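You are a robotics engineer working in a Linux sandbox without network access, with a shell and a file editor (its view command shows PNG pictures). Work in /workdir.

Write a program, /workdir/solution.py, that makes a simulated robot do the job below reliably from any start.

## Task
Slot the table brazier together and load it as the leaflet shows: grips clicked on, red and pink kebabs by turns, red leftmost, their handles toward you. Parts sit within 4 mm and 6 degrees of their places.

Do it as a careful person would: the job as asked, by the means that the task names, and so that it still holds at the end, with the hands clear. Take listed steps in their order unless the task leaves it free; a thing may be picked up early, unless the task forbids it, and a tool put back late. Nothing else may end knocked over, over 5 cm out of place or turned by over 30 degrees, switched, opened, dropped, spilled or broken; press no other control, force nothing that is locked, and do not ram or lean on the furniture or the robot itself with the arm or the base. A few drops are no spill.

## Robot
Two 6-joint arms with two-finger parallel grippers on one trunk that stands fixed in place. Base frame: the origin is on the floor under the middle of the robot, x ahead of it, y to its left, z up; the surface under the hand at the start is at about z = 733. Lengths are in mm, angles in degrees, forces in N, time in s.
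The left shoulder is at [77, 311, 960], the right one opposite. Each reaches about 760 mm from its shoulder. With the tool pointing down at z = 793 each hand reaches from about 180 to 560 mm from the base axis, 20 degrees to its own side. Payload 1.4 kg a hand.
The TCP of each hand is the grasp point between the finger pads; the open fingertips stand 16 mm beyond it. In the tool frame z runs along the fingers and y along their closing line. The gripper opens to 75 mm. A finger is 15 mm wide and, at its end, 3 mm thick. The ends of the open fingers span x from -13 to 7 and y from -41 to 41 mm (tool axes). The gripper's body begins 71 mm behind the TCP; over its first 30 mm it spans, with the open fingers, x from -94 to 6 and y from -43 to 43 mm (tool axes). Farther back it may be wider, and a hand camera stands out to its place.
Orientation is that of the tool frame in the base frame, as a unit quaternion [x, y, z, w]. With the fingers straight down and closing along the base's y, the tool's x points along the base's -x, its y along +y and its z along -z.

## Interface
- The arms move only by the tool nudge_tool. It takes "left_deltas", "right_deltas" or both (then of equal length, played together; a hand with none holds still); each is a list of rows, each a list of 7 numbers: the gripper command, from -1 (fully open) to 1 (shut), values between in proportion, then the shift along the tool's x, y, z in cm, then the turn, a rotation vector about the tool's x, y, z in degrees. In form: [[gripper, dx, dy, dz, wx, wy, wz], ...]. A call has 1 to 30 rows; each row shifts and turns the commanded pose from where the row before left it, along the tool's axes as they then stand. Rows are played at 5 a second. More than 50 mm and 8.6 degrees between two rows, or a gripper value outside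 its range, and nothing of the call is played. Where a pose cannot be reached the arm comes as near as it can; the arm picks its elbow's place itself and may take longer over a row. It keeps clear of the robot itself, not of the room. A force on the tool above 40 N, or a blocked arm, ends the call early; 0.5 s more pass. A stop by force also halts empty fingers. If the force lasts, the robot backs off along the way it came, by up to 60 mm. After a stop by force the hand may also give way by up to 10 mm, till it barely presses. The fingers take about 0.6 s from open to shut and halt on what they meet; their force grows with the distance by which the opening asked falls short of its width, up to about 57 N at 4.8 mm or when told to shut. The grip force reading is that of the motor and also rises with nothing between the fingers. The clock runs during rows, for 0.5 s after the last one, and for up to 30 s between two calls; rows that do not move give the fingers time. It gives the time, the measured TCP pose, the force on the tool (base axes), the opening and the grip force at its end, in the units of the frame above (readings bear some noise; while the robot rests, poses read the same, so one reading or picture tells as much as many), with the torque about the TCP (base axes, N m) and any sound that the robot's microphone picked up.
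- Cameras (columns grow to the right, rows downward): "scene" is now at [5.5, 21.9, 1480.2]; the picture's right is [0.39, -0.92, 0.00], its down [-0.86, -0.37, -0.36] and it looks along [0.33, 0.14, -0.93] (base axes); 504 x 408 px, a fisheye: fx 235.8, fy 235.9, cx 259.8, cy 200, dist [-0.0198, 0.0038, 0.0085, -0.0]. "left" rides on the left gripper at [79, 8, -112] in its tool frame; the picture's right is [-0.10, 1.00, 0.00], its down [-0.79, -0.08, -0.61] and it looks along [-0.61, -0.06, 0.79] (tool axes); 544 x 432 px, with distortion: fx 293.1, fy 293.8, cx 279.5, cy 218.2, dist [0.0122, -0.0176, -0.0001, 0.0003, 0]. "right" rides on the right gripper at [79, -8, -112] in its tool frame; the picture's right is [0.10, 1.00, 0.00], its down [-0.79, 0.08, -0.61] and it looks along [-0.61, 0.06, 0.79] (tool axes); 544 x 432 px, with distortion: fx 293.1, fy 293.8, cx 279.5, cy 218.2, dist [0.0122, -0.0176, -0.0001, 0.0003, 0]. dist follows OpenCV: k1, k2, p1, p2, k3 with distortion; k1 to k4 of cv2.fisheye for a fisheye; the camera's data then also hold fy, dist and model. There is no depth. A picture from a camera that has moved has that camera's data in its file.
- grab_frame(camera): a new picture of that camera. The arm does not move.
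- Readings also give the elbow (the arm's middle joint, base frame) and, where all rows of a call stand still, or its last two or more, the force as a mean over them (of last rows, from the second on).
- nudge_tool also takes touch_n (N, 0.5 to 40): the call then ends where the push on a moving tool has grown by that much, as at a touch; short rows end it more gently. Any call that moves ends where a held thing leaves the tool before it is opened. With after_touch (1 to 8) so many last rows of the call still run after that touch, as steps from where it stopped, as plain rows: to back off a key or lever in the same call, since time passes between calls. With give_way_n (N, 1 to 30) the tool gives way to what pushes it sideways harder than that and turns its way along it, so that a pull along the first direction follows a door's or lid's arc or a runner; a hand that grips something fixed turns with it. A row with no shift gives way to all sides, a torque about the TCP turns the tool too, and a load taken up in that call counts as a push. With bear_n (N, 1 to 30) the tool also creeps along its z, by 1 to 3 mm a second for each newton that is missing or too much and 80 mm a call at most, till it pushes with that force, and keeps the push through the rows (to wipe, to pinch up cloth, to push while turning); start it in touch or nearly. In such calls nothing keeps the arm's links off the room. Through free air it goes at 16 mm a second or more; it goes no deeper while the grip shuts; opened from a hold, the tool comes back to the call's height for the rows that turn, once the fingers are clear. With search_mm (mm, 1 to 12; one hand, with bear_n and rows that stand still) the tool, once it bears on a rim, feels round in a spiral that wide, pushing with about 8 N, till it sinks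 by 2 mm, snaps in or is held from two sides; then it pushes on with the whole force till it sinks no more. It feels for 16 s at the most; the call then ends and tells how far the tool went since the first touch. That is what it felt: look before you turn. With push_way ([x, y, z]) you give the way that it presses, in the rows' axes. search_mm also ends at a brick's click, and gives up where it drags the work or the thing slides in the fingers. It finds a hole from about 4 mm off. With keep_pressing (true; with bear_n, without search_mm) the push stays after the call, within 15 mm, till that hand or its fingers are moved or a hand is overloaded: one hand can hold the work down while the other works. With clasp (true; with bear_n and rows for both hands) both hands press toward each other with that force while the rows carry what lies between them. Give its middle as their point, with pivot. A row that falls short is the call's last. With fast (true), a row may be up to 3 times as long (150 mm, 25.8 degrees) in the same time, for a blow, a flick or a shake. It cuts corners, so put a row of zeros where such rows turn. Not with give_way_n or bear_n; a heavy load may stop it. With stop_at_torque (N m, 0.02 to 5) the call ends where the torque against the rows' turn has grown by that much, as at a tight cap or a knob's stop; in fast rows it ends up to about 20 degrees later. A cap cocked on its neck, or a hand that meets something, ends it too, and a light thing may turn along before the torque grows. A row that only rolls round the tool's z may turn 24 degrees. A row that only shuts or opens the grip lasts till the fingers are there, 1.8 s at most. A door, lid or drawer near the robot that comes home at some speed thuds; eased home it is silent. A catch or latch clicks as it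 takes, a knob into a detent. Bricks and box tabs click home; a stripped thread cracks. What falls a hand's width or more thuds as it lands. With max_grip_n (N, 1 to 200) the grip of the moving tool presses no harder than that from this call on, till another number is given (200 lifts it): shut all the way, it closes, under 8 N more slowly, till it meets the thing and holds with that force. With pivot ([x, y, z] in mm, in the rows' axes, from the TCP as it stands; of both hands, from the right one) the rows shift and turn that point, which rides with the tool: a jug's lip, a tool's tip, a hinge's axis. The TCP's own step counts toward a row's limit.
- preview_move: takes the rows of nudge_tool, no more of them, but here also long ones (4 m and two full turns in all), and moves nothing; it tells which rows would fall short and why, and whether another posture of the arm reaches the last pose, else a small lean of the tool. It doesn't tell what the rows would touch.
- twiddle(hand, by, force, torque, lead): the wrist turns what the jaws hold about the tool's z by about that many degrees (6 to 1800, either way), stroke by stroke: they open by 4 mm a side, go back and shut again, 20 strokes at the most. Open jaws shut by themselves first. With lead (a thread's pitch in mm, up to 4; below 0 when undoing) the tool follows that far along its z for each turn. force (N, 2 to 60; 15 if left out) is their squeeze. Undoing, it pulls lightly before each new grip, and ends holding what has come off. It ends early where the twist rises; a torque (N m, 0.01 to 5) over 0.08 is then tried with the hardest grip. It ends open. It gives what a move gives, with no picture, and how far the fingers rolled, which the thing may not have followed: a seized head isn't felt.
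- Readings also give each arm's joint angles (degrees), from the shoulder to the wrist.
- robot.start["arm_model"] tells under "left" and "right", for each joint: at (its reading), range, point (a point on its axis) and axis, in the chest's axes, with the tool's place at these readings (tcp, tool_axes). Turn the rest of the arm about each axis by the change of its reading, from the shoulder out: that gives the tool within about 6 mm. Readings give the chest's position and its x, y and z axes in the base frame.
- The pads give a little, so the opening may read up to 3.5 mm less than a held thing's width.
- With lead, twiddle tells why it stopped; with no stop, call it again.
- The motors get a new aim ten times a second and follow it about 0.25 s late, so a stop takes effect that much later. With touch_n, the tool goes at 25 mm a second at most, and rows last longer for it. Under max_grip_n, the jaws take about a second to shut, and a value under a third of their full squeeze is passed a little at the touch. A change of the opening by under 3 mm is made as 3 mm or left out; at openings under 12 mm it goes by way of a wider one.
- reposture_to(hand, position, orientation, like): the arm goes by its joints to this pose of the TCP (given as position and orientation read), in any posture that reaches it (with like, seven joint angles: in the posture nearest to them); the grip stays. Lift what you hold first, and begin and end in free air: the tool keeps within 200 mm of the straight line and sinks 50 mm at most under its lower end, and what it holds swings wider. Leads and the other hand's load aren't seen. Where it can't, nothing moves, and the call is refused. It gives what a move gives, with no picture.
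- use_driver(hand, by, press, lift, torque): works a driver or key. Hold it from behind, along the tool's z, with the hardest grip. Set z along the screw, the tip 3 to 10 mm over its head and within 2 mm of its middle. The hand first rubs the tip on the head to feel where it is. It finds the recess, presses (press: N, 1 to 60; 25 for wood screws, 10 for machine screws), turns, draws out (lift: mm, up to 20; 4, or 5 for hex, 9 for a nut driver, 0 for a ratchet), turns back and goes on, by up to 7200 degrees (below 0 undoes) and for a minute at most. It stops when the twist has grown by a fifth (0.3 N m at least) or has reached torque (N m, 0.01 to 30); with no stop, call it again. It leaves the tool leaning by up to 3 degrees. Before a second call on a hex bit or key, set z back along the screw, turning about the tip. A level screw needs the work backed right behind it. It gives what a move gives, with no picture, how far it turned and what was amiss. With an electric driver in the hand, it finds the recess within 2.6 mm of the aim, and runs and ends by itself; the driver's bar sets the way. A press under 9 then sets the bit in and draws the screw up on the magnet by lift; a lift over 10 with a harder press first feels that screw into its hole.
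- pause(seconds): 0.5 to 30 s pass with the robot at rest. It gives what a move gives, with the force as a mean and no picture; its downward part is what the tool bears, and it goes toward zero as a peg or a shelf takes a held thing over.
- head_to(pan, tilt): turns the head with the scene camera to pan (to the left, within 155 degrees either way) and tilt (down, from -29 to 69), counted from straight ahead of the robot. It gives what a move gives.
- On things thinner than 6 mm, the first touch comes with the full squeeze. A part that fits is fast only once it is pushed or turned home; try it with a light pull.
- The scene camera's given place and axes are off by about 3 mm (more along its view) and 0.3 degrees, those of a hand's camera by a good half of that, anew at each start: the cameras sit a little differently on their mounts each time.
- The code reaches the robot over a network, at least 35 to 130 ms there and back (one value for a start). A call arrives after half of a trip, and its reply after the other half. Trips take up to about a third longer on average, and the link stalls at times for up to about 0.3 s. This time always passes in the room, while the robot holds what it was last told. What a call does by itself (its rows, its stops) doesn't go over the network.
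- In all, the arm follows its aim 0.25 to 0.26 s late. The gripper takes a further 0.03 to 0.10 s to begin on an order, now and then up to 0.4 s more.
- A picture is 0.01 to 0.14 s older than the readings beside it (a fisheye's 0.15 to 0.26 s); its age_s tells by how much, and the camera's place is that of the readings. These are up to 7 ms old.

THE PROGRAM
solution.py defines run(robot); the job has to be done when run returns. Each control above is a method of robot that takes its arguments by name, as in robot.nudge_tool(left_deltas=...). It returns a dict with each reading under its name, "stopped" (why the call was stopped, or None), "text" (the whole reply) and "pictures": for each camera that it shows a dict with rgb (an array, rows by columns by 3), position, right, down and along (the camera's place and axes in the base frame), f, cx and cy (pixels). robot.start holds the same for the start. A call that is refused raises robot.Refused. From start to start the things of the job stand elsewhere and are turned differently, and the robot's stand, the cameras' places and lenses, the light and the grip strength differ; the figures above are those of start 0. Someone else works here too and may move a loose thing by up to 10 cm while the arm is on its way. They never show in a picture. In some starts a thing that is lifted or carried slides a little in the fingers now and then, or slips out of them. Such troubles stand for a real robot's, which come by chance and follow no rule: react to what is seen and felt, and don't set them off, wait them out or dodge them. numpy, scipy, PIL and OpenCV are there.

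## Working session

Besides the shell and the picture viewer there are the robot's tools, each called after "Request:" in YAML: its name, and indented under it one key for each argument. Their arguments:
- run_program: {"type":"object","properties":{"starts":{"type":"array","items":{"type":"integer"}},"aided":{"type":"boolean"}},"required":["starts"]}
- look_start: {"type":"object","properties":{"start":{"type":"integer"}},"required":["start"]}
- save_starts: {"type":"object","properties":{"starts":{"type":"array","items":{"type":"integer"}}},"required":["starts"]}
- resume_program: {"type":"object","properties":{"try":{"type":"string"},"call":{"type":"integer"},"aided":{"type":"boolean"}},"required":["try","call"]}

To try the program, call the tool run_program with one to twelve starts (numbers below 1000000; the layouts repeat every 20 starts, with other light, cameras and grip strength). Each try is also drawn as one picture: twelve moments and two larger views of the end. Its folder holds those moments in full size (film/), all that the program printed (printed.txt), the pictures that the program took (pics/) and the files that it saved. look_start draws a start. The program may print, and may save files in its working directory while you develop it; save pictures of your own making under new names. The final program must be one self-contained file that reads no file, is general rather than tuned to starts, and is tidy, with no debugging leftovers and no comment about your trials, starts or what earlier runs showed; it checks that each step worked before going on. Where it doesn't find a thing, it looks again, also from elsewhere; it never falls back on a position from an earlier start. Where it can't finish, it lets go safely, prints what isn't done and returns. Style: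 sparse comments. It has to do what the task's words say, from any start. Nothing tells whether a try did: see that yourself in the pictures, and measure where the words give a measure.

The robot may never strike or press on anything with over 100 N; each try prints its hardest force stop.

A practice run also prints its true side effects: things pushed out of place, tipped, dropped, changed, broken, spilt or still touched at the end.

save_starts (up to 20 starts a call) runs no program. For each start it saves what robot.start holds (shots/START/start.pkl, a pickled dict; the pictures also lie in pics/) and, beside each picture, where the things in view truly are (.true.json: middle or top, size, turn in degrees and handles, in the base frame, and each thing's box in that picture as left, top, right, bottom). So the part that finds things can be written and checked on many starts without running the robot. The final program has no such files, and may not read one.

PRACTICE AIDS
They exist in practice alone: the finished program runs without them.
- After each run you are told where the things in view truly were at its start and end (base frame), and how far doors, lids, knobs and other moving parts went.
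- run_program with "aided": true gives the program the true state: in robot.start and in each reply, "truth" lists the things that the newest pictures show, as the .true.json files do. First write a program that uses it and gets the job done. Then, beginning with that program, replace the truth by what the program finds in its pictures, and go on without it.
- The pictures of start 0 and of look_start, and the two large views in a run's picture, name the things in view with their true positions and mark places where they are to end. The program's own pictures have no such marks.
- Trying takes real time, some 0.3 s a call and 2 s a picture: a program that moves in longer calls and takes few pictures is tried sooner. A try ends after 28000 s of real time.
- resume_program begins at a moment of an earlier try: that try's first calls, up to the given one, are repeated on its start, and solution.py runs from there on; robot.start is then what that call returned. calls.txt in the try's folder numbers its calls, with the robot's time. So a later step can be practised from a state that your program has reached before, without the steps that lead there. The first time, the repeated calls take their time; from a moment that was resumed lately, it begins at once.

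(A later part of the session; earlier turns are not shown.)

Request:
run_program:
  starts: [420,421,422,423,424,425,426,427,428,429,430,431]
  aided: true

```text
start 420: the program ran to its end; ended at 1340 s after 759 calls; force stops 0; side effects: mangal minced broken; picture: runs/084_start420/film.png
truly, at the start (base frame, mm): brazier base middle [517.0, 103.0, 747.0], turned -98.0 degrees; brazier end plate middle [729.0, 313.0, 762.0], turned 85.0 degrees; notched side plate middle [440.0, 430.0, 776.0], turned -90.0 degrees; brazier end plate middle [605.0, 430.0, 801.0], turned -90.0 degrees; notched side plate middle [495.0, 430.0, 776.0], turned -90.0 degrees; coal grate middle [313.0, 433.0, 749.0], turned 81.0 degrees; charcoal briquette middle [309.0, 244.0, 749.0], turned 134.0 degrees; charcoal briquette middle [319.0, -65.0, 749.0], turned 107.0 degrees; lamb cube kebab middle [556.0, -162.0, 751.0], turned -100.0 degrees; minced kebab middle [539.0, -254.0, 751.0], turned -100.0 degrees; lamb cube kebab middle [547.0, -208.0, 751.0], turned -100.0 degrees; minced kebab middle [513.0, -393.0, 751.0], turned -100.0 degrees; lamb cube kebab middle [522.0, -347.0, 751.0], turned -100.0 degrees; minced kebab middle [530.0, -301.0, 751.0], turned -100.0 degrees; wooden carrying grip middle [314.0, -158.0, 739.0], turned 44.0 degrees; wooden carrying grip middle [311.0, -246.0, 739.0], turned 115.0 degrees
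truly, at the end (base frame, mm): brazier base middle [500.0, 83.0, 747.0], turned -78.0 degrees; brazier end plate middle [524.0, -37.0, 803.0], turned 12.0 degrees; notched side plate middle [436.0, 70.0, 808.0], turned 102.0 degrees; brazier end plate middle [475.0, 202.0, 803.0], turned -168.0 degrees; notched side plate middle [563.0, 96.0, 808.0], turned 102.0 degrees; coal grate middle [499.0, 85.0, 791.0], turned 102.0 degrees; charcoal briquette middle [513.0, 17.0, 795.0], turned 102.0 degrees; charcoal briquette middle [486.0, 149.0, 795.0], turned 102.0 degrees; lamb cube kebab middle [480.0, 21.0, 839.0], turned -78.0 degrees; minced kebab middle [484.0, -19.0, 839.0], turned -79.0 degrees; lamb cube kebab middle [448.0, 169.0, 839.0], turned -78.0 degrees; minced kebab middle [453.0, 132.0, 839.0], turned -78.0 degrees; lamb cube kebab middle [463.0, 94.0, 839.0], turned -78.0 degrees; minced kebab middle [470.0, 58.0, 839.0], turned -78.0 degrees; wooden carrying grip middle [475.0, 202.0, 863.0], turned -168.0 degrees; wooden carrying grip middle [524.0, -37.0, 863.0], turned -169.0 degrees
setback: pink_kebab3 has slipped out of the fingers
pink_kebab3 does not sit right
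setback: missed pink_kebab3
pink_kebab3 does not sit right
setback: missed pink_kebab3
setback: missed pink_kebab3
setback: missed pink_kebab3
pink_kebab3 does not sit right
setback: missed pink_kebab3
pink_kebab3 does not sit right
pink_kebab3 does not sit right
setback: missed pink_kebab3
setback: missed pink_kebab3
setback: missed pink_kebab3
not done: pink_kebab3
MEASURED worst 3.0 mm (red), 1 deg
tilt 0

start 421: the program ran to its end; ended at 1080 s after 628 calls; force stops 0; side effects: none; picture: runs/084_start421/film.png
truly, at the start (base frame, mm): brazier base middle [561.0, -34.0, 747.0], turned 95.0 degrees; brazier end plate middle [550.0, 280.0, 801.0], turned -90.0 degrees; notched side plate middle [440.0, 280.0, 776.0], turned -90.0 degrees; brazier end plate middle [642.0, 371.0, 745.0], turned -62.0 degrees; notched side plate middle [495.0, 280.0, 776.0], turned -90.0 degrees; coal grate middle [350.0, 221.0, 749.0], turned -89.0 degrees; charcoal briquette middle [336.0, -72.0, 749.0], turned 138.0 degrees; charcoal briquette middle [283.0, -157.0, 749.0], turned -166.0 degrees; lamb cube kebab middle [503.0, -303.0, 751.0], turned -83.0 degrees; minced kebab middle [515.0, -397.0, 751.0], turned -83.0 degrees; lamb cube kebab middle [509.0, -350.0, 751.0], turned -83.0 degrees; minced kebab middle [532.0, -537.0, 751.0], turned -83.0 degrees; lamb cube kebab middle [526.0, -490.0, 751.0], turned -83.0 degrees; minced kebab middle [520.0, -443.0, 751.0], turned -83.0 degrees; wooden carrying grip middle [376.0, -173.0, 739.0], turned -2.0 degrees; wooden carrying grip middle [323.0, -462.0, 746.0], turned -102.0 degrees
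truly, at the end (base frame, mm): brazier base middle [467.0, -65.0, 747.0], turned 90.0 degrees; brazier end plate middle [467.0, 57.0, 803.0], turned 180.0 degrees; notched side plate middle [401.0, -64.0, 808.0], turned -90.0 degrees; brazier end plate middle [466.0, -187.0, 803.0], turned 0.0 degrees; notched side plate middle [531.0, -66.0, 808.0], turned -90.0 degrees; coal grate middle [465.0, -63.0, 791.0], turned -90.0 degrees; charcoal briquette middle [467.0, 3.0, 795.0], turned -90.0 degrees; charcoal briquette middle [467.0, -134.0, 795.0], turned -90.0 degrees; lamb cube kebab middle [430.0, 30.0, 839.0], turned -90.0 degrees; minced kebab middle [430.0, -8.0, 839.0], turned -90.0 degrees; lamb cube kebab middle [430.0, -46.0, 839.0], turned -90.0 degrees; minced kebab middle [431.0, -159.0, 839.0], turned -91.0 degrees; lamb cube kebab middle [432.0, -121.0, 839.0], turned -90.0 degrees; minced kebab middle [430.0, -83.0, 839.0], turned -91.0 degrees; wooden carrying grip middle [466.0, -187.0, 863.0], turned 0.0 degrees; wooden carrying grip middle [467.0, 57.0, 863.0], turned 0.0 degrees
the brazier is assembled and loaded
MEASURED worst 2.8 mm (grate), 1 deg
tilt 0

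start 422: the program ran to its end; ended at 805 s after 458 calls; force stops 0; side effects: none; picture: runs/084_start422/film.png
truly, at the start (base frame, mm): brazier base middle [454.0, 22.0, 747.0], turned -91.0 degrees; brazier end plate middle [500.0, 330.0, 801.0], turned -90.0 degrees; notched side plate middle [390.0, 330.0, 776.0], turned -90.0 degrees; brazier end plate middle [630.0, 291.0, 750.0], turned 16.0 degrees; notched side plate middle [445.0, 330.0, 776.0], turned -90.0 degrees; coal grate middle [290.0, 341.0, 749.0], turned 95.0 degrees; charcoal briquette middle [255.0, -1.0, 749.0], turned -130.0 degrees; charcoal briquette middle [251.0, -118.0, 749.0], turned 87.0 degrees; lamb cube kebab middle [434.0, -199.0, 751.0], turned -84.0 degrees; minced kebab middle [444.0, -293.0, 751.0], turned -84.0 degrees; lamb cube kebab middle [439.0, -246.0, 751.0], turned -84.0 degrees; minced kebab middle [458.0, -433.0, 751.0], turned -84.0 degrees; lamb cube kebab middle [453.0, -386.0, 751.0], turned -84.0 degrees; minced kebab middle [449.0, -340.0, 751.0], turned -84.0 degrees; wooden carrying grip middle [236.0, -213.0, 739.0], turned -39.0 degrees; wooden carrying grip middle [243.0, -406.0, 746.0], turned -109.0 degrees
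truly, at the end (base frame, mm): brazier base middle [454.0, 22.0, 747.0], turned -91.0 degrees; brazier end plate middle [454.0, 144.0, 803.0], turned 179.0 degrees; notched side plate middle [388.0, 22.0, 808.0], turned 90.0 degrees; brazier end plate middle [453.0, -100.0, 804.0], turned -1.0 degrees; notched side plate middle [519.0, 21.0, 808.0], turned 90.0 degrees; coal grate middle [453.0, 22.0, 791.0], turned 89.0 degrees; charcoal briquette middle [452.0, -47.0, 795.0], turned -91.0 degrees; charcoal briquette middle [454.0, 90.0, 795.0], turned 90.0 degrees; lamb cube kebab middle [418.0, 41.0, 839.0], turned -90.0 degrees; minced kebab middle [420.0, -72.0, 839.0], turned -90.0 degrees; lamb cube kebab middle [417.0, -34.0, 839.0], turned -90.0 degrees; minced kebab middle [420.0, 79.0, 839.0], turned -90.0 degrees; lamb cube kebab middle [419.0, 117.0, 839.0], turned -91.0 degrees; minced kebab middle [421.0, 3.0, 839.0], turned -91.0 degrees; wooden carrying grip middle [454.0, 144.0, 863.0], turned 180.0 degrees; wooden carrying grip middle [453.0, -100.0, 863.0], turned 0.0 degrees
the brazier is assembled and loaded
MEASURED worst 2.1 mm (pink), 1 deg
tilt 0

start 423: the program ran to its end; ended at 921 s after 533 calls; force stops 0; side effects: none; picture: runs/084_start423/film.png
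truly, at the start (base frame, mm): brazier base middle [513.0, 92.0, 747.0], turned -85.0 degrees; brazier end plate middle [550.0, 430.0, 801.0], turned -90.0 degrees; notched side plate middle [440.0, 430.0, 776.0], turned -90.0 degrees; brazier end plate middle [753.0, 436.0, 744.0], turned 102.0 degrees; notched side plate middle [495.0, 430.0, 776.0], turned -90.0 degrees; coal grate middle [336.0, 510.0, 749.0], turned -81.0 degrees; charcoal briquette middle [292.0, 153.0, 749.0], turned -103.0 degrees; charcoal briquette middle [337.0, -21.0, 749.0], turned 74.0 degrees; lamb cube kebab middle [525.0, -166.0, 751.0], turned -92.0 degrees; minced kebab middle [522.0, -260.0, 751.0], turned -92.0 degrees; lamb cube kebab middle [524.0, -213.0, 751.0], turned -92.0 degrees; minced kebab middle [518.0, -401.0, 751.0], turned -92.0 degrees; lamb cube kebab middle [519.0, -354.0, 751.0], turned -92.0 degrees; minced kebab middle [521.0, -307.0, 751.0], turned -92.0 degrees; wooden carrying grip middle [293.0, -122.0, 739.0], turned -77.0 degrees; wooden carrying grip middle [299.0, -209.0, 739.0], turned 103.0 degrees
truly, at the end (base frame, mm): brazier base middle [490.0, 72.0, 747.0], turned -79.0 degrees; brazier end plate middle [466.0, 192.0, 803.0], turned -169.0 degrees; notched side plate middle [426.0, 59.0, 808.0], turned 101.0 degrees; brazier end plate middle [513.0, -48.0, 803.0], turned 11.0 degrees; notched side plate middle [554.0, 85.0, 808.0], turned 101.0 degrees; coal grate middle [490.0, 73.0, 791.0], turned -79.0 degrees; charcoal briquette middle [503.0, 5.0, 795.0], turned -79.0 degrees; charcoal briquette middle [478.0, 138.0, 795.0], turned 101.0 degrees; lamb cube kebab middle [467.0, 9.0, 839.0], turned -79.0 degrees; minced kebab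 middle [474.0, -27.0, 839.0], turned -79.0 degrees; lamb cube kebab middle [450.0, 83.0, 839.0], turned -79.0 degrees; minced kebab middle [444.0, 120.0, 839.0], turned -79.0 degrees; lamb cube kebab middle [437.0, 158.0, 839.0], turned -79.0 degrees; minced kebab middle [457.0, 46.0, 839.0], turned -78.0 degrees; wooden carrying grip middle [467.0, 192.0, 863.0], turned -168.0 degrees; wooden carrying grip middle [513.0, -47.0, 863.0], turned 11.0 degrees
the brazier is assembled and loaded
MEASURED worst 2.4 mm (pink), 1 deg
tilt 0

start 424: the program ran to its end; ended at 948 s after 545 calls; force stops 0; side effects: none; picture: runs/084_start424/film.png
truly, at the start (base frame, mm): brazier base middle [465.0, 124.0, 747.0], turned -91.0 degrees; brazier end plate middle [500.0, 430.0, 801.0], turned -90.0 degrees; notched side plate middle [390.0, 430.0, 776.0], turned -90.0 degrees; brazier end plate middle [630.0, 481.0, 746.0], turned -94.0 degrees; notched side plate middle [445.0, 430.0, 776.0], turned -90.0 degrees; coal grate middle [283.0, 442.0, 749.0], turned 91.0 degrees; charcoal briquette middle [315.0, 184.0, 749.0], turned 100.0 degrees; charcoal briquette middle [272.0, 39.0, 749.0], turned 71.0 degrees; lamb cube kebab middle [463.0, -146.0, 751.0], turned -103.0 degrees; minced kebab middle [441.0, -237.0, 751.0], turned -103.0 degrees; lamb cube kebab middle [452.0, -191.0, 751.0], turned -103.0 degrees; minced kebab middle [409.0, -374.0, 751.0], turned -103.0 degrees; lamb cube kebab middle [420.0, -329.0, 751.0], turned -103.0 degrees; minced kebab middle [431.0, -283.0, 751.0], turned -103.0 degrees; wooden carrying grip middle [223.0, -168.0, 739.0], turned 86.0 degrees; wooden carrying grip middle [216.0, -277.0, 739.0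], turned 103.0 degrees
truly, at the end (base frame, mm): brazier base middle [480.0, 90.0, 747.0], turned -84.0 degrees; brazier end plate middle [467.0, 211.0, 803.0], turned -174.0 degrees; notched side plate middle [416.0, 83.0, 808.0], turned 96.0 degrees; brazier end plate middle [493.0, -32.0, 803.0], turned 6.0 degrees; notched side plate middle [545.0, 97.0, 808.0], turned -84.0 degrees; coal grate middle [480.0, 91.0, 791.0], turned 96.0 degrees; charcoal briquette middle [487.0, 23.0, 795.0], turned 96.0 degrees; charcoal briquette middle [473.0, 159.0, 795.0], turned 96.0 degrees; lamb cube kebab middle [435.0, 180.0, 839.0], turned -84.0 degrees; minced kebab middle [447.0, 68.0, 839.0], turned -84.0 degrees; lamb cube kebab middle [443.0, 105.0, 839.0], turned -84.0 degrees; minced kebab middle [442.0, 142.0, 839.0], turned -84.0 degrees; lamb cube kebab middle [450.0, 29.0, 839.0], turned -84.0 degrees; minced kebab middle [455.0, -8.0, 839.0], turned -84.0 degrees; wooden carrying grip middle [467.0, 211.0, 863.0], turned -174.0 degrees; wooden carrying grip middle [493.0, -31.0, 863.0], turned 6.0 degrees
the brazier is assembled and loaded
MEASURED worst 3.0 mm (pink), 0 deg
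tilt 0

start 425: the program ran to its end; ended at 1003 s after 557 calls; force stops 0; side effects: none; picture: runs/084_start425/film.png
truly, at the start (base frame, mm): brazier base middle [483.0, -2.0, 747.0], turned -91.0 degrees; brazier end plate middle [550.0, 330.0, 801.0], turned -90.0 degrees; notched side plate middle [440.0, 330.0, 776.0], turned -90.0 degrees; brazier end plate middle [671.0, 305.0, 745.0], turned -112.0 degrees; notched side plate middle [495.0, 330.0, 776.0], turned -90.0 degrees; coal grate middle [337.0, 457.0, 749.0], turned 88.0 degrees; charcoal briquette middle [307.0, 209.0, 749.0], turned -43.0 degrees; charcoal briquette middle [294.0, -56.0, 749.0], turned -149.0 degrees; lamb cube kebab middle [477.0, -258.0, 751.0], turned -81.0 degrees; minced kebab middle [492.0, -351.0, 751.0], turned -81.0 degrees; lamb cube kebab middle [484.0, -305.0, 751.0], turned -81.0 degrees; minced kebab middle [514.0, -490.0, 751.0], turned -81.0 degrees; lamb cube kebab middle [507.0, -444.0, 751.0], turned -81.0 degrees; minced kebab middle [499.0, -398.0, 751.0], turned -81.0 degrees; wooden carrying grip middle [276.0, -195.0, 739.0], turned -100.0 degrees; wooden carrying grip middle [298.0, -383.0, 739.0], turned -98.0 degrees
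truly, at the end (base frame, mm): brazier base middle [474.0, -39.0, 747.0], turned -91.0 degrees; brazier end plate middle [475.0, 83.0, 803.0], turned 179.0 degrees; notched side plate middle [409.0, -37.0, 808.0], turned 89.0 degrees; brazier end plate middle [472.0, -160.0, 803.0], turned -1.0 degrees; notched side plate middle [539.0, -40.0, 808.0], turned 89.0 degrees; coal grate middle [471.0, -40.0, 791.0], turned 89.0 degrees; charcoal briquette middle [474.0, 29.0, 795.0], turned -91.0 degrees; charcoal briquette middle [473.0, -106.0, 795.0], turned -91.0 degrees; lamb cube kebab middle [440.0, -19.0, 839.0], turned -91.0 degrees; minced kebab middle [440.0, 20.0, 839.0], turned -91.0 degrees; lamb cube kebab middle [439.0, 56.0, 839.0], turned -91.0 degrees; minced kebab middle [439.0, -132.0, 839.0], turned -91.0 degrees; lamb cube kebab middle [438.0, -94.0, 839.0], turned -91.0 degrees; minced kebab middle [438.0, -57.0, 839.0], turned -91.0 degrees; wooden carrying grip middle [472.0, -160.0, 863.0], turned -1.0 degrees; wooden carrying grip middle [475.0, 83.0, 863.0], turned 179.0 degrees
the brazier is assembled and loaded
MEASURED worst 3.2 mm (grate), 0 deg
tilt 0

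start 426: the program ran to its end; ended at 935 s after 533 calls; force stops 0; side effects: none; picture: runs/084_start426/film.png
truly, at the start (base frame, mm): brazier base middle [488.0, 82.0, 747.0], turned -91.0 degrees; brazier end plate middle [500.0, 430.0, 801.0], turned -90.0 degrees; notched side plate middle [390.0, 430.0, 776.0], turned -90.0 degrees; brazier end plate middle [601.0, 370.0, 750.0], turned 76.0 degrees; notched side plate middle [445.0, 430.0, 776.0], turned -90.0 degrees; coal grate middle [287.0, 454.0, 749.0], turned -91.0 degrees; charcoal briquette middle [279.0, 224.0, 749.0], turned -100.0 degrees; charcoal briquette middle [249.0, 109.0, 749.0], turned -126.0 degrees; lamb cube kebab middle [448.0, -150.0, 751.0], turned -91.0 degrees; minced kebab middle [447.0, -244.0, 751.0], turned -91.0 degrees; lamb cube kebab middle [448.0, -197.0, 751.0], turned -91.0 degrees; minced kebab middle [445.0, -385.0, 751.0], turned -91.0 degrees; lamb cube kebab middle [445.0, -338.0, 751.0], turned -91.0 degrees; minced kebab middle [446.0, -291.0, 751.0], turned -91.0 degrees; wooden carrying grip middle [291.0, -44.0, 739.0], turned -136.0 degrees; wooden carrying grip middle [217.0, -283.0, 739.0], turned -33.0 degrees
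truly, at the end (base frame, mm): brazier base middle [479.0, 77.0, 747.0], turned -86.0 degrees; brazier end plate middle [471.0, 198.0, 803.0], turned -176.0 degrees; notched side plate middle [414.0, 73.0, 808.0], turned 94.0 degrees; brazier end plate middle [487.0, -45.0, 803.0], turned 4.0 degrees; notched side plate middle [544.0, 81.0, 808.0], turned 94.0 degrees; coal grate middle [479.0, 77.0, 791.0], turned -86.0 degrees; charcoal briquette middle [475.0, 146.0, 795.0], turned -86.0 degrees; charcoal briquette middle [484.0, 9.0, 795.0], turned -87.0 degrees; lamb cube kebab middle [439.0, 169.0, 839.0], turned -86.0 degrees; minced kebab middle [451.0, -20.0, 839.0], turned -86.0 degrees; lamb cube kebab middle [444.0, 94.0, 839.0], turned -87.0 degrees; minced kebab middle [442.0, 131.0, 839.0], turned -86.0 degrees; lamb cube kebab middle [447.0, 17.0, 839.0], turned -86.0 degrees; minced kebab middle [444.0, 56.0, 839.0], turned -86.0 degrees; wooden carrying grip middle [471.0, 198.0, 863.0], turned 4.0 degrees; wooden carrying grip middle [487.0, -45.0, 863.0], turned -177.0 degrees
the brazier is assembled and loaded
MEASURED worst 1.8 mm (pink), 1 deg
tilt 0

start 427: the program ran to its end; ended at 1088 s after 594 calls; force stops 0; side effects: none; picture: runs/084_start427/film.png
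truly, at the start (base frame, mm): brazier base middle [487.0, 194.0, 747.0], turned -178.0 degrees; brazier end plate middle [500.0, 480.0, 801.0], turned -90.0 degrees; notched side plate middle [390.0, 480.0, 776.0], turned -90.0 degrees; brazier end plate middle [555.0, 480.0, 801.0], turned -90.0 degrees; notched side plate middle [445.0, 480.0, 776.0], turned -90.0 degrees; coal grate middle [267.0, 498.0, 749.0], turned -84.0 degrees; charcoal briquette middle [242.0, 286.0, 749.0], turned 60.0 degrees; charcoal briquette middle [286.0, 174.0, 749.0], turned -96.0 degrees; lamb cube kebab middle [429.0, -104.0, 751.0], turned -73.0 degrees; minced kebab middle [456.0, -194.0, 751.0], turned -73.0 degrees; lamb cube kebab middle [443.0, -149.0, 751.0], turned -73.0 degrees; minced kebab middle [496.0, -329.0, 751.0], turned -73.0 degrees; lamb cube kebab middle [483.0, -284.0, 751.0], turned -73.0 degrees; minced kebab middle [469.0, -239.0, 751.0], turned -73.0 degrees; wooden carrying grip middle [275.0, 77.0, 739.0], turned 93.0 degrees; wooden carrying grip middle [235.0, -214.0, 739.0], turned 100.0 degrees
truly, at the end (base frame, mm): brazier base middle [461.0, 125.0, 747.0], turned 99.0 degrees; brazier end plate middle [442.0, 246.0, 803.0], turned -171.0 degrees; notched side plate middle [396.0, 115.0, 808.0], turned 99.0 degrees; brazier end plate middle [480.0, 5.0, 804.0], turned -171.0 degrees; notched side plate middle [525.0, 136.0, 808.0], turned 99.0 degrees; coal grate middle [461.0, 127.0, 791.0], turned -80.0 degrees; charcoal briquette middle [472.0, 58.0, 795.0], turned -80.0 degrees; charcoal briquette middle [452.0, 193.0, 795.0], turned -80.0 degrees; lamb cube kebab middle [411.0, 214.0, 839.0], turned -80.0 degrees; minced kebab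 middle [442.0, 27.0, 839.0], turned -81.0 degrees; lamb cube kebab middle [437.0, 64.0, 839.0], turned -81.0 degrees; minced kebab middle [418.0, 176.0, 839.0], turned -81.0 degrees; lamb cube kebab middle [424.0, 139.0, 839.0], turned -81.0 degrees; minced kebab middle [430.0, 102.0, 839.0], turned -81.0 degrees; wooden carrying grip middle [442.0, 246.0, 863.0], turned -171.0 degrees; wooden carrying grip middle [480.0, 6.0, 863.0], turned 10.0 degrees
setback: lost sight of briquette1
the brazier is assembled and loaded
MEASURED worst 2.0 mm (grate), 1 deg
tilt 0

start 428: the program ran to its end; ended at 1039 s after 582 calls; force stops 0; side effects: none; picture: runs/084_start428/film.png
truly, at the start (base frame, mm): brazier base middle [519.0, 0.0, 747.0], turned -78.0 degrees; brazier end plate middle [550.0, 330.0, 801.0], turned -90.0 degrees; notched side plate middle [440.0, 330.0, 776.0], turned -90.0 degrees; brazier end plate middle [668.0, 365.0, 745.0], turned -57.0 degrees; notched side plate middle [495.0, 330.0, 776.0], turned -90.0 degrees; coal grate middle [346.0, 384.0, 749.0], turned -87.0 degrees; charcoal briquette middle [328.0, 198.0, 749.0], turned 99.0 degrees; charcoal briquette middle [316.0, 22.0, 749.0], turned 86.0 degrees; lamb cube kebab middle [535.0, -266.0, 751.0], turned -100.0 degrees; minced kebab middle [519.0, -358.0, 751.0], turned -100.0 degrees; lamb cube kebab middle [527.0, -312.0, 751.0], turned -100.0 degrees; minced kebab middle [496.0, -497.0, 751.0], turned -100.0 degrees; lamb cube kebab middle [503.0, -451.0, 751.0], turned -100.0 degrees; minced kebab middle [511.0, -405.0, 751.0], turned -100.0 degrees; wooden carrying grip middle [304.0, -88.0, 739.0], turned -142.0 degrees; wooden carrying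 grip middle [278.0, -228.0, 739.0], turned 148.0 degrees
truly, at the end (base frame, mm): brazier base middle [490.0, -1.0, 747.0], turned -79.0 degrees; brazier end plate middle [465.0, 118.0, 803.0], turned -169.0 degrees; notched side plate middle [426.0, -14.0, 808.0], turned 101.0 degrees; brazier end plate middle [513.0, -121.0, 803.0], turned 11.0 degrees; notched side plate middle [553.0, 12.0, 808.0], turned 101.0 degrees; coal grate middle [491.0, -1.0, 791.0], turned -79.0 degrees; charcoal briquette middle [503.0, -70.0, 795.0], turned 102.0 degrees; charcoal briquette middle [476.0, 67.0, 795.0], turned 101.0 degrees; lamb cube kebab middle [465.0, -64.0, 839.0], turned -79.0 degrees; minced kebab middle [459.0, -26.0, 839.0], turned -78.0 degrees; lamb cube kebab middle [451.0, 11.0, 839.0], turned -79.0 degrees; minced kebab middle [473.0, -101.0, 839.0], turned -79.0 degrees; lamb cube kebab middle [436.0, 85.0, 839.0], turned -79.0 degrees; minced kebab middle [445.0, 48.0, 839.0], turned -79.0 degrees; wooden carrying grip middle [465.0, 118.0, 863.0], turned -169.0 degrees; wooden carrying grip middle [513.0, -121.0, 863.0], turned 11.0 degrees
setback: pink_kebab3 has slipped out of the fingers
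the brazier is assembled and loaded
MEASURED worst 2.4 mm (briq), 1 deg
tilt 0

start 429: the program ran to its end; ended at 1332 s after 760 calls; force stops 0; side effects: none; picture: runs/084_start429/film.png
truly, at the start (base frame, mm): brazier base middle [524.0, 94.0, 747.0], turned 172.0 degrees; brazier end plate middle [550.0, 380.0, 801.0], turned -90.0 degrees; notched side plate middle [440.0, 380.0, 776.0], turned -90.0 degrees; brazier end plate middle [701.0, 368.0, 744.0], turned -15.0 degrees; notched side plate middle [495.0, 380.0, 776.0], turned -90.0 degrees; coal grate middle [313.0, 384.0, 749.0], turned -87.0 degrees; charcoal briquette middle [302.0, 96.0, 749.0], turned -4.0 degrees; charcoal briquette middle [398.0, -73.0, 749.0], turned -175.0 degrees; lamb cube kebab middle [500.0, -198.0, 751.0], turned -88.0 degrees; minced kebab middle [503.0, -292.0, 751.0], turned -88.0 degrees; lamb cube kebab middle [501.0, -245.0, 751.0], turned -88.0 degrees; minced kebab middle [507.0, -433.0, 751.0], turned -88.0 degrees; lamb cube kebab middle [506.0, -386.0, 751.0], turned -88.0 degrees; minced kebab middle [504.0, -339.0, 751.0], turned -88.0 degrees; wooden carrying grip middle [293.0, -184.0, 739.0], turned 33.0 degrees; wooden carrying grip middle [311.0, -321.0, 739.0], turned 110.0 degrees
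truly, at the end (base frame, mm): brazier base middle [490.0, 49.0, 747.0], turned 103.0 degrees; brazier end plate middle [461.0, 168.0, 803.0], turned 13.0 degrees; notched side plate middle [426.0, 35.0, 808.0], turned 103.0 degrees; brazier end plate middle [518.0, -69.0, 803.0], turned 13.0 degrees; notched side plate middle [553.0, 64.0, 809.0], turned 103.0 degrees; coal grate middle [494.0, 50.0, 791.0], turned -77.0 degrees; charcoal briquette middle [473.0, 115.0, 795.0], turned 103.0 degrees; charcoal briquette middle [506.0, -15.0, 795.0], turned 103.0 degrees; lamb cube kebab middle [436.0, 135.0, 839.0], turned -77.0 degrees; minced kebab middle [460.0, 23.0, 839.0], turned -77.0 degrees; lamb cube kebab middle [450.0, 59.0, 839.0], turned -77.0 degrees; minced kebab middle [443.0, 96.0, 839.0], turned -76.0 degrees; lamb cube kebab middle [467.0, -13.0, 839.0], turned -77.0 degrees; minced kebab middle [477.0, -51.0, 839.0], turned -76.0 degrees; wooden carrying grip middle [461.0, 168.0, 863.0], turned -167.0 degrees; wooden carrying grip middle [518.0, -69.0, 863.0], turned 13.0 degrees
setback: lost sight of briquette1
setback: grate has slipped out of the fingers
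briquette2 does not sit right
setback: missed briquette2
setback: missed briquette2
setback: missed briquette2
setback: missed briquette2
setback: missed briquette2
the brazier is assembled and loaded
MEASURED worst 4.1 mm (grate), 1 deg
tilt 1

start 430: the program ran to its end; ended at 882 s after 499 calls; force stops 0; side effects: none; picture: runs/084_start430/film.png
truly, at the start (base frame, mm): brazier base middle [439.0, 113.0, 747.0], turned -93.0 degrees; brazier end plate middle [500.0, 430.0, 801.0], turned -90.0 degrees; notched side plate middle [390.0, 430.0, 776.0], turned -90.0 degrees; brazier end plate middle [652.0, 434.0, 795.0], turned 22.0 degrees; notched side plate middle [445.0, 430.0, 776.0], turned -90.0 degrees; coal grate middle [259.0, 447.0, 749.0], turned -89.0 degrees; charcoal briquette middle [264.0, 214.0, 749.0], turned -97.0 degrees; charcoal briquette middle [273.0, 75.0, 749.0], turned 124.0 degrees; lamb cube kebab middle [468.0, -134.0, 751.0], turned -96.0 degrees; minced kebab middle [459.0, -227.0, 751.0], turned -96.0 degrees; lamb cube kebab middle [463.0, -181.0, 751.0], turned -96.0 degrees; minced kebab middle [444.0, -368.0, 751.0], turned -96.0 degrees; lamb cube kebab middle [449.0, -321.0, 751.0], turned -96.0 degrees; minced kebab middle [454.0, -274.0, 751.0], turned -96.0 degrees; wooden carrying grip middle [269.0, -36.0, 739.0], turned -177.0 degrees; wooden carrying grip middle [249.0, -222.0, 739.0], turned 25.0 degrees
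truly, at the end (base frame, mm): brazier base middle [462.0, 93.0, 747.0], turned -87.0 degrees; brazier end plate middle [456.0, 215.0, 803.0], turned -177.0 degrees; notched side plate middle [397.0, 90.0, 809.0], turned 93.0 degrees; brazier end plate middle [468.0, -28.0, 804.0], turned 3.0 degrees; notched side plate middle [527.0, 96.0, 809.0], turned -87.0 degrees; coal grate middle [462.0, 95.0, 791.0], turned -87.0 degrees; charcoal briquette middle [465.0, 25.0, 794.0], turned -87.0 degrees; charcoal briquette middle [457.0, 162.0, 795.0], turned 93.0 degrees; lamb cube kebab middle [423.0, 187.0, 839.0], turned -87.0 degrees; minced kebab middle [424.0, 149.0, 839.0], turned -87.0 degrees; lamb cube kebab middle [428.0, 110.0, 839.0], turned -87.0 degrees; minced kebab middle [426.0, 73.0, 839.0], turned -87.0 degrees; lamb cube kebab middle [429.0, 35.0, 839.0], turned -87.0 degrees; minced kebab middle [431.0, -4.0, 839.0], turned -87.0 degrees; wooden carrying grip middle [456.0, 215.0, 863.0], turned -177.0 degrees; wooden carrying grip middle [468.0, -27.0, 863.0], turned 3.0 degrees
setback: pink_kebab1 has slipped out of the fingers
the brazier is assembled and loaded
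MEASURED worst 2.1 mm (pink), 0 deg
tilt 1

start 431: the program ran to its end; ended at 995 s after 539 calls; force stops 0; side effects: none; picture: runs/084_start431/film.png
truly, at the start (base frame, mm): brazier base middle [528.0, 110.0, 747.0], turned -85.0 degrees; brazier end plate middle [550.0, 430.0, 801.0], turned -90.0 degrees; notched side plate middle [440.0, 430.0, 776.0], turned -90.0 degrees; brazier end plate middle [721.0, 449.0, 744.0], turned -101.0 degrees; notched side plate middle [495.0, 430.0, 776.0], turned -90.0 degrees; coal grate middle [322.0, 449.0, 749.0], turned -92.0 degrees; charcoal briquette middle [309.0, 240.0, 749.0], turned 96.0 degrees; charcoal briquette middle [371.0, 222.0, 749.0], turned -87.0 degrees; lamb cube kebab middle [520.0, -137.0, 751.0], turned -87.0 degrees; minced kebab middle [526.0, -230.0, 751.0], turned -87.0 degrees; lamb cube kebab middle [523.0, -183.0, 751.0], turned -87.0 degrees; minced kebab middle [534.0, -371.0, 751.0], turned -87.0 degrees; lamb cube kebab middle [531.0, -324.0, 751.0], turned -87.0 degrees; minced kebab middle [528.0, -277.0, 751.0], turned -87.0 degrees; wooden carrying grip middle [340.0, -25.0, 739.0], turned -153.0 degrees; wooden carrying grip middle [323.0, -174.0, 746.0], turned -101.0 degrees
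truly, at the end (base frame, mm): brazier base middle [490.0, 91.0, 747.0], turned -81.0 degrees; brazier end plate middle [471.0, 211.0, 803.0], turned 9.0 degrees; notched side plate middle [426.0, 81.0, 808.0], turned 99.0 degrees; brazier end plate middle [510.0, -29.0, 803.0], turned -171.0 degrees; notched side plate middle [554.0, 102.0, 808.0], turned 99.0 degrees; coal grate middle [490.0, 91.0, 791.0], turned -81.0 degrees; charcoal briquette middle [501.0, 25.0, 795.0], turned 100.0 degrees; charcoal briquette middle [479.0, 157.0, 795.0], turned -81.0 degrees; lamb cube kebab middle [465.0, 29.0, 839.0], turned -81.0 degrees; minced kebab middle [458.0, 67.0, 839.0], turned -81.0 degrees; lamb cube kebab middle [452.0, 104.0, 839.0], turned -81.0 degrees; minced kebab middle [448.0, 142.0, 839.0], turned -81.0 degrees; lamb cube kebab middle [441.0, 179.0, 839.0], turned -81.0 degrees; minced kebab middle [472.0, -9.0, 839.0], turned -80.0 degrees; wooden carrying grip middle [510.0, -29.0, 863.0], turned 9.0 degrees; wooden carrying grip middle [471.0, 211.0, 863.0], turned 10.0 degrees
setback: lost sight of pink_kebab1
setback: lost sight of pink_kebab1
the brazier is assembled and loaded
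MEASURED worst 1.7 mm (pink), 1 deg
tilt 0
```

```bash
cd /workdir/dev; f=../runs/084_start420/dev.log; n=$(grep -n "slipped" $f | head -1 | cut -d: -f1); sed -n "$((n-45)),$((n+130))p" $f | grep -v '^  File\|^    [a-z~^].*(.*self\|~~~\|\^\^' | cut -c1-210
```

```text
    closed 23.4 [ 1.5  0.4 -0.4  0.2 -0.1 -0.1]
  [476] R p3:26/89/3.0 T:16/100/1.4 p2*:29/96/0.8
    in hand 23.4 [ 0.3 -0.   0.5  0.4 -0.4 -0. ] 
CHECKPOINT 476 p1 clock 829 B:2/0 G:2/0 S1:1/0 S2:2/0 r1:2/0 r2:1/0 r3:2/0 p1:2/0 p2:3/0 p3:3/0 Q1:1/0 Q2:1/0 g1:2/1/1 g2:1/0/0 E1:1/0/0 E2:3/0/0 t=1021 M334
    put pink_kebab2 right ('pink_kebab', 1) [3.]
  [478] R S1:73/82/1.6 p1:31/90/2.1 g1:18/89/0.9 p2*:29/96/0.6 B*:0/0/0.0
    blind [ 1.  -0.2 16.1  0.  -0.3  0.1]
  [481] R S1:88/77/1.5 E2:23/89/1.1 p1:25/92/0.4 p2*:30/96/0.7 B*:0/0/0.0
  [482] L p1:29/83/0.5 r2:23/75/0.5 r3:12/76/0.7 p2*:26/72/0.4 B*:3/79/0.1
    mouth [ 0.3 -0.3 15.7  0.1 -0.5  0.1] [0.5 0.3 0.4 1.1 0.3 0.2]
    along [ 0.5  0.5 -1.3  0.1  0.  -0.2]
    along [ 0.5  0.5 -1.3  0.1  0.  -0.2]
    along [ 0.5  0.5 -1.3  0.1  0.  -0.2]
    down [ 0.5  0.5 -1.3  0.1  0.  -0.2] [0.5 0.7 0.3]
  [488] L p1:29/82/0.5 r2:23/70/0.6 r3:19/91/0.5 p2*:23/90/0.4
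    placed [ 0.9  0.4 -0.2  0.1  0.1 -0.1]
CHECKPOINT 488 p2 clock 851 B:2/0 G:2/0 S1:1/0 S2:2/0 r1:2/0 r2:1/0 r3:2/0 p1:2/0 p2:1/0 p3:3/0 Q1:1/0 Q2:1/0 g1:2/1/1 g2:1/0/0 E1:1/0/0 E2:2/0/0 t=1049 M334
    choose ('right', 'pink_kebab3') edge [-48.4   0.    6.7   0.  132.    0. ] 6.8
  [492] R T:16/100/0.9 p3*:27/97/0.4
    at grasp [ 0.1 -0.1 -1.4]
    closed 24.2 [ 0.4 -1.3 -1.3  0.   0.   0.3]
    Traceback (most recent call last):
    if self.step():
    return Job.step(s)
    if self.glide(hand, shift(z=max(headroom(B, name, B.pose(name), T), g.lift)) @ T, 50):
    stopped = self.follow(hand, path, speed, **options)
    stopped = self.play(hand, commands, **options)
    return Job.play(s,hand,commands,**o)
    raise Setback(f"{name} has slipped out of the fingers")
f_motion.Setback: pink_kebab3 has slipped out of the fingers

    fills
  [507] R T:18/83/1.0
  [509] R T:17/99/0.8 B:12/100/0.6
  [511] R T:15/100/0.8
    fallen pink_kebab3 [ 533.4 -247.6  749.6] 3 [ 570. -253.  745.    2.    0.  -11.] 0.54 [ 571. -254.  748.    1.   -1.  -11.] 0.54 [ 571. -253.  744.    1.   -0.  -10.] 0.52 [ 571. -253.  745.    1.    1.  -
  [513] R T:18/90/1.0 r3:15/79/0.9 p2:13/74/0.7 S1:29/89/1.2
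  [515] R T:15/98/1.0 r3:12/85/0.8 B:8/99/0.6 p2:8/78/0.4
    fallen pink_kebab3 [ 541.9 -251.   789.9] 5 [ 570. -254.  747.   -0.    1.   -9.] 0.57 [ 570. -256.  751.   -1.   -0.  -10.] 0.55 [ 570. -255.  748.    0.    1.  -10.] 0.56 [ 570. -255.  750.   -0.    0.  -
    on edge {'pink_kebab3'}
CHECKPOINT 515 p2 clock 905 B:2/0 G:2/0 S1:1/0 S2:2/0 r1:2/0 r2:1/0 r3:2/0 p1:2/0 p2:2/0 Q1:1/0 Q2:1/0 g1:2/1/1 g2:1/0/0 E1:1/0/0 E2:2/0/0 p3:4/2 t=1129 M334
    choose ('right', 'pink_kebab3') edge [-46.3   0.    8.5   0.  148.    0. ] 5.8
  [518] R T:14/100/1.5 p3*:34/68/1.3
    at grasp [ 0.7 -0.2  0.6]
    closed 17.2 [ 1.8 -0.4 -0.1 -0.2 -0.1  0.1]
  [524] R T:16/100/0.7 p3*:28/82/2.9
    in hand 17.2 [ 2.  -0.1  4.6 -0.7 -4.4  1.6] {'pink_kebab3'}
CHECKPOINT 524 p2 clock 930 B:2/0 G:2/0 S1:1/0 S2:2/0 r1:2/0 r2:1/0 r3:2/0 p1:2/0 p2:2/0 Q1:1/0 Q2:1/0 g1:2/1/1 g2:1/0/0 E1:1/0/0 E2:2/0/0 p3:8/0 t=1146 M334
    put pink_kebab3 right ('pink_kebab', 2) [inf 3.1]
  [526] R p2:30/93/0.5 S1:47/86/0.5 r3:23/94/0.4 p3*:28/79/1.8 B*:0/0/0.0
    blind [ -1.   -2.7  19.3 -21.1   0.2  -0.1]
  [530] R S1:55/75/0.8 r3:23/94/1.0 T:10/86/1.1 p3*:28/81/1.8 B*:0/0/0.0
  [531] L p1:31/90/0.4 S1:46/78/0.5 g2:16/81/0.3 p3*:17/88/1.4 B*:0/0/0.0
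    mouth [ -1.9  -1.9  21.  -22.9   3.2   0.3] [0.8 0.3 0.5 1.7 0.3 0.2]
    along [ -1.3  -1.8   2.8 -21.1   0.4   0. ]
    along [ -1.3  -1.8   2.8 -21.1   0.4   0. ]
    along [ -1.3  -1.8   2.8 -21.1   0.4   0. ]
    down [ -1.3  -1.8   2.8 -21.1   0.4   0. ] [-1.1 -0.4 -0.4]
  [538] L p1:30/94/0.2 S1:47/78/0.5 g2:16/87/0.3 p3*:13/83/0.6
    placed [-0.3 -0.  -0.2 -0.1  0.2  0.1]
CHECKPOINT 538 p3 clock 953 B:2/0 G:2/0 S1:1/0 S2:2/0 r1:2/0 r2:1/0 r3:1/0 p1:2/0 p2:2/0 Q1:1/0 Q2:1/0 g1:2/1/1 g2:1/0/0 E1:1/0/0 E2:2/0/0 p3:5/0 t=1174 M334
  [541] R p3:29/83/0.3 p2:26/96/0.4 r3:24/86/0.6 r2:21/91/0.3
  [543] R p3:27/81/0.3 r3:24/93/0.5 p2:21/95/0.5 B:14/77/0.4
    reconsider pink_kebab3 [np.float64(0.59), np.float64(0.64)] [-4.3  0.3 -0.1  2.6 -0.7 -0.8]
    choose ('right', 'pink_kebab3') edge [-47.4   0.    7.7   0.  140.    0. ] 8.2
  [546] R p2:30/85/0.5 S1:46/77/0.7 T:9/95/0.3 p3*:25/78/0.3
    at grasp [-0.8 -0.3 -1.7]
    closed 16.8 [-0.4 -0.4 -1.7  0.4  0.2  0.2]
    Traceback (most recent call last):
    if self.step():
    return Job.step(s)
    self.seize(hand, name, g)
    Dev.doom=None; Job.seize(s,hand,name,g)
    raise Setback(f"missed {name}")
f_motion.Setback: missed pink_kebab3

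    fills
CHECKPOINT 556 p2 clock 987 B:2/0 G:2/0 S1:1/0 S2:2/0 r1:2/0 r2:1/0 r3:1/0 p1:2/0 p2:2/0 Q1:1/0 Q2:1/0 g1:2/1/1 g2:1/0/0 E1:1/0/0 E2:2/0/0 p3:0/0 t=1201 M334
    choose ('left', 'pink_kebab3') edge [-45.2   1.6   9.2  -2.9 155.5 -13.6] 8.1
  [559] L S1:59/77/1.2 p2:31/94/1.3 T:10/98/0.3 p3*:33/75/1.1
    at grasp [ 0.7 -0.4 -0.7]
    closed 17.6 [-0.   0.5 -1.4  0.  -0.2 -0.2]
  [565] L S1:51/84/1.5 p2:33/82/0.5 T:10/96/0.2 p3*:28/77/1.8
    in hand 17.6 [ 0.8  0.2  2.4  0.  -0.5 -1. ] {'pink_kebab3'}
CHECKPOINT 565 p2 clock 1001 B:2/0 G:2/0 S1:1/0 S2:2/0 r1:2/0 r2:1/0 r3:1/0 p1:2/0 p2:2/0 Q1:1/0 Q2:1/0 g1:2/1/1 g2:1/0/0 E1:1/0/0 E2:2/0/0 p3:6/1 t=1214 M334
    put pink_kebab3 left ('pink_kebab', 2) [inf 2.7]
  [567] L p2:34/93/0.9 S1:46/83/2.0 T:10/96/0.8 p3*:29/74/1.8 B*:0/0/0.0
    blind [ -0.7  -1.1  19.5 -20.7   0.2   0.4]
  [570] L S1:55/81/2.4 p2:31/83/0.4 r3:23/77/1.1 p3*:28/76/1.9 B*:0/0/0.0
    doubt {'left', 'right'} 0.66 0.65 False 0.25 [ 0.1 -0.1 -0.   0.1 -0.   0. ] [-0.  -0.   0.   0.1 -0.1 -0. ]
    doubt {'left', 'right'} 0.66 0.67 False 1.0 [ 0.2 -0.3  0.1  0.5 -0.5  0.1] [-0.  -0.1  0.   0.1 -0.2  0.1]
  [571] R p2:19/68/0.3 g1:14/39/0.3 r2:16/89/0.4 p3*:28/63/2.8 B*:4/74/0.2
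    swung -75 0 0.19 [  4.5   0.7   1.    4.1 -77.2   0.1]
    swung -60 0 0.2 [  4.1   0.5  -3.7   4.1 -67.4  -0. ]
    swung -45 0 0.2 [  2.    1.    0.4   3.7 -43.4  -1. ]
    swung -30 0 0.4 [-6.2  2.1 -3.7  4.5  2.5 -3.6]
    swung -15 0 0.5 [ 0.1  1.3 -3.3  3.6  3.  -2.4]
    swung 0 0 0.49 [ 1.   0.5 -1.3  4.   4.3 -1.4]
    swung 15 0 0.49 [ 0.1  0.9 -3.3  2.5  3.  -1.9]
    swung 30 0 0.35 [-2.5  0.7  3.3  3.3 25.1 -2.1]
    swung 45 0 0.34 [-4.9  0.4 -0.5  3.2 36.5 -2.7]
    swung 60 0 0.2 [-3.8  0.9 -2.4  0.3 72.4 -3.8]
    swung 75 0 0.19 [-7.6  0.7  4.7  0.2 89.2 -4.1]
    swung -15 18 0.5 [ 0.1  0.9 -3.3  2.6  3.  -2. ]
    swung -15 36 0.36 [ 19.    1.3  33.4   3.4 -12.2  -1.7]
    swung 0 18 0.47 [ 0.9 -0.3 -1.4  3.9  4.3 -1.3]
    swung 0 36 0.26 [15.4  1.  29.8  2.9  1.6 -2.3]
    swung 15 18 0.48 [ 4.2  0.7  5.5  2.3  9.6 -1.3]
    swung 15 36 0.51 [ 4.9  3.5  6.6 -2.7 10.7 -1.4]
    mouth [ -2.6  -0.3  21.2 -23.6   2.    0. ] [0.4 0.4 0.3 1.4 0.2 0.2]
    along [ -0.6  -1.1   3.7 -20.8  -0.3   0.1]
    along [ -0.6  -1.1   3.7 -20.8  -0.3   0.1]
    along [ -0.6  -1.1   3.7 -20.8  -0.3   0.1]
    down [ -0.6  -1.1   3.7 -20.8  -0.3   0.1] [-0.6  0.1 -0.1]
  [578] R p2:20/71/0.3 r3:20/75/0.3 p1:17/80/0.3 p3*:26/82/1.0
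    placed [-1.  -0.2 -0.7  0.3 -0.1 -0.1]
CHECKPOINT 578 p3 clock 1026 B:2/0 G:2/0 S1:1/0 S2:2/0 r1:2/0 r2:1/0 r3:1/0 p1:2/0 p2:2/0 Q1:1/0 Q2:1/0 g1:2/1/1 g2:1/0/0 E1:1/0/0 E2:2/0/0 p3:2/1 t=1251 M334
  [581] R p3:29/90/0.3 p2:27/85/0.2 r3:25/96/0.3 p1:19/97/0.2
  [583] R p3:29/79/0.4 p2:27/97/0.2 r3:24/83/0.4 p1:21/89/0.1
    reconsider pink_kebab3 [np.float64(0.64), np.float64(0.73)] [-1.2 -0.7 -0.4  3.   0.1 -0.7]
    choose ('right', 'pink_kebab3') edge [-46.5   1.5   8.7  -3.7 147.5 -12.9] 9.0
  [586] R S1:58/79/2.6 p2:26/85/0.1 T:9/96/0.5 p3*:33/71/0.7
    at grasp [0.7 0.1 0.9]
    closed 16.4 [ 0.5 -0.3 -0.6  0.1  0.4  0.1]
    Traceback (most recent call last):
    if self.step():
    return Job.step(s)
    self.seize(hand, name, g)
    Dev.doom=None; Job.seize(s,hand,name,g)
```

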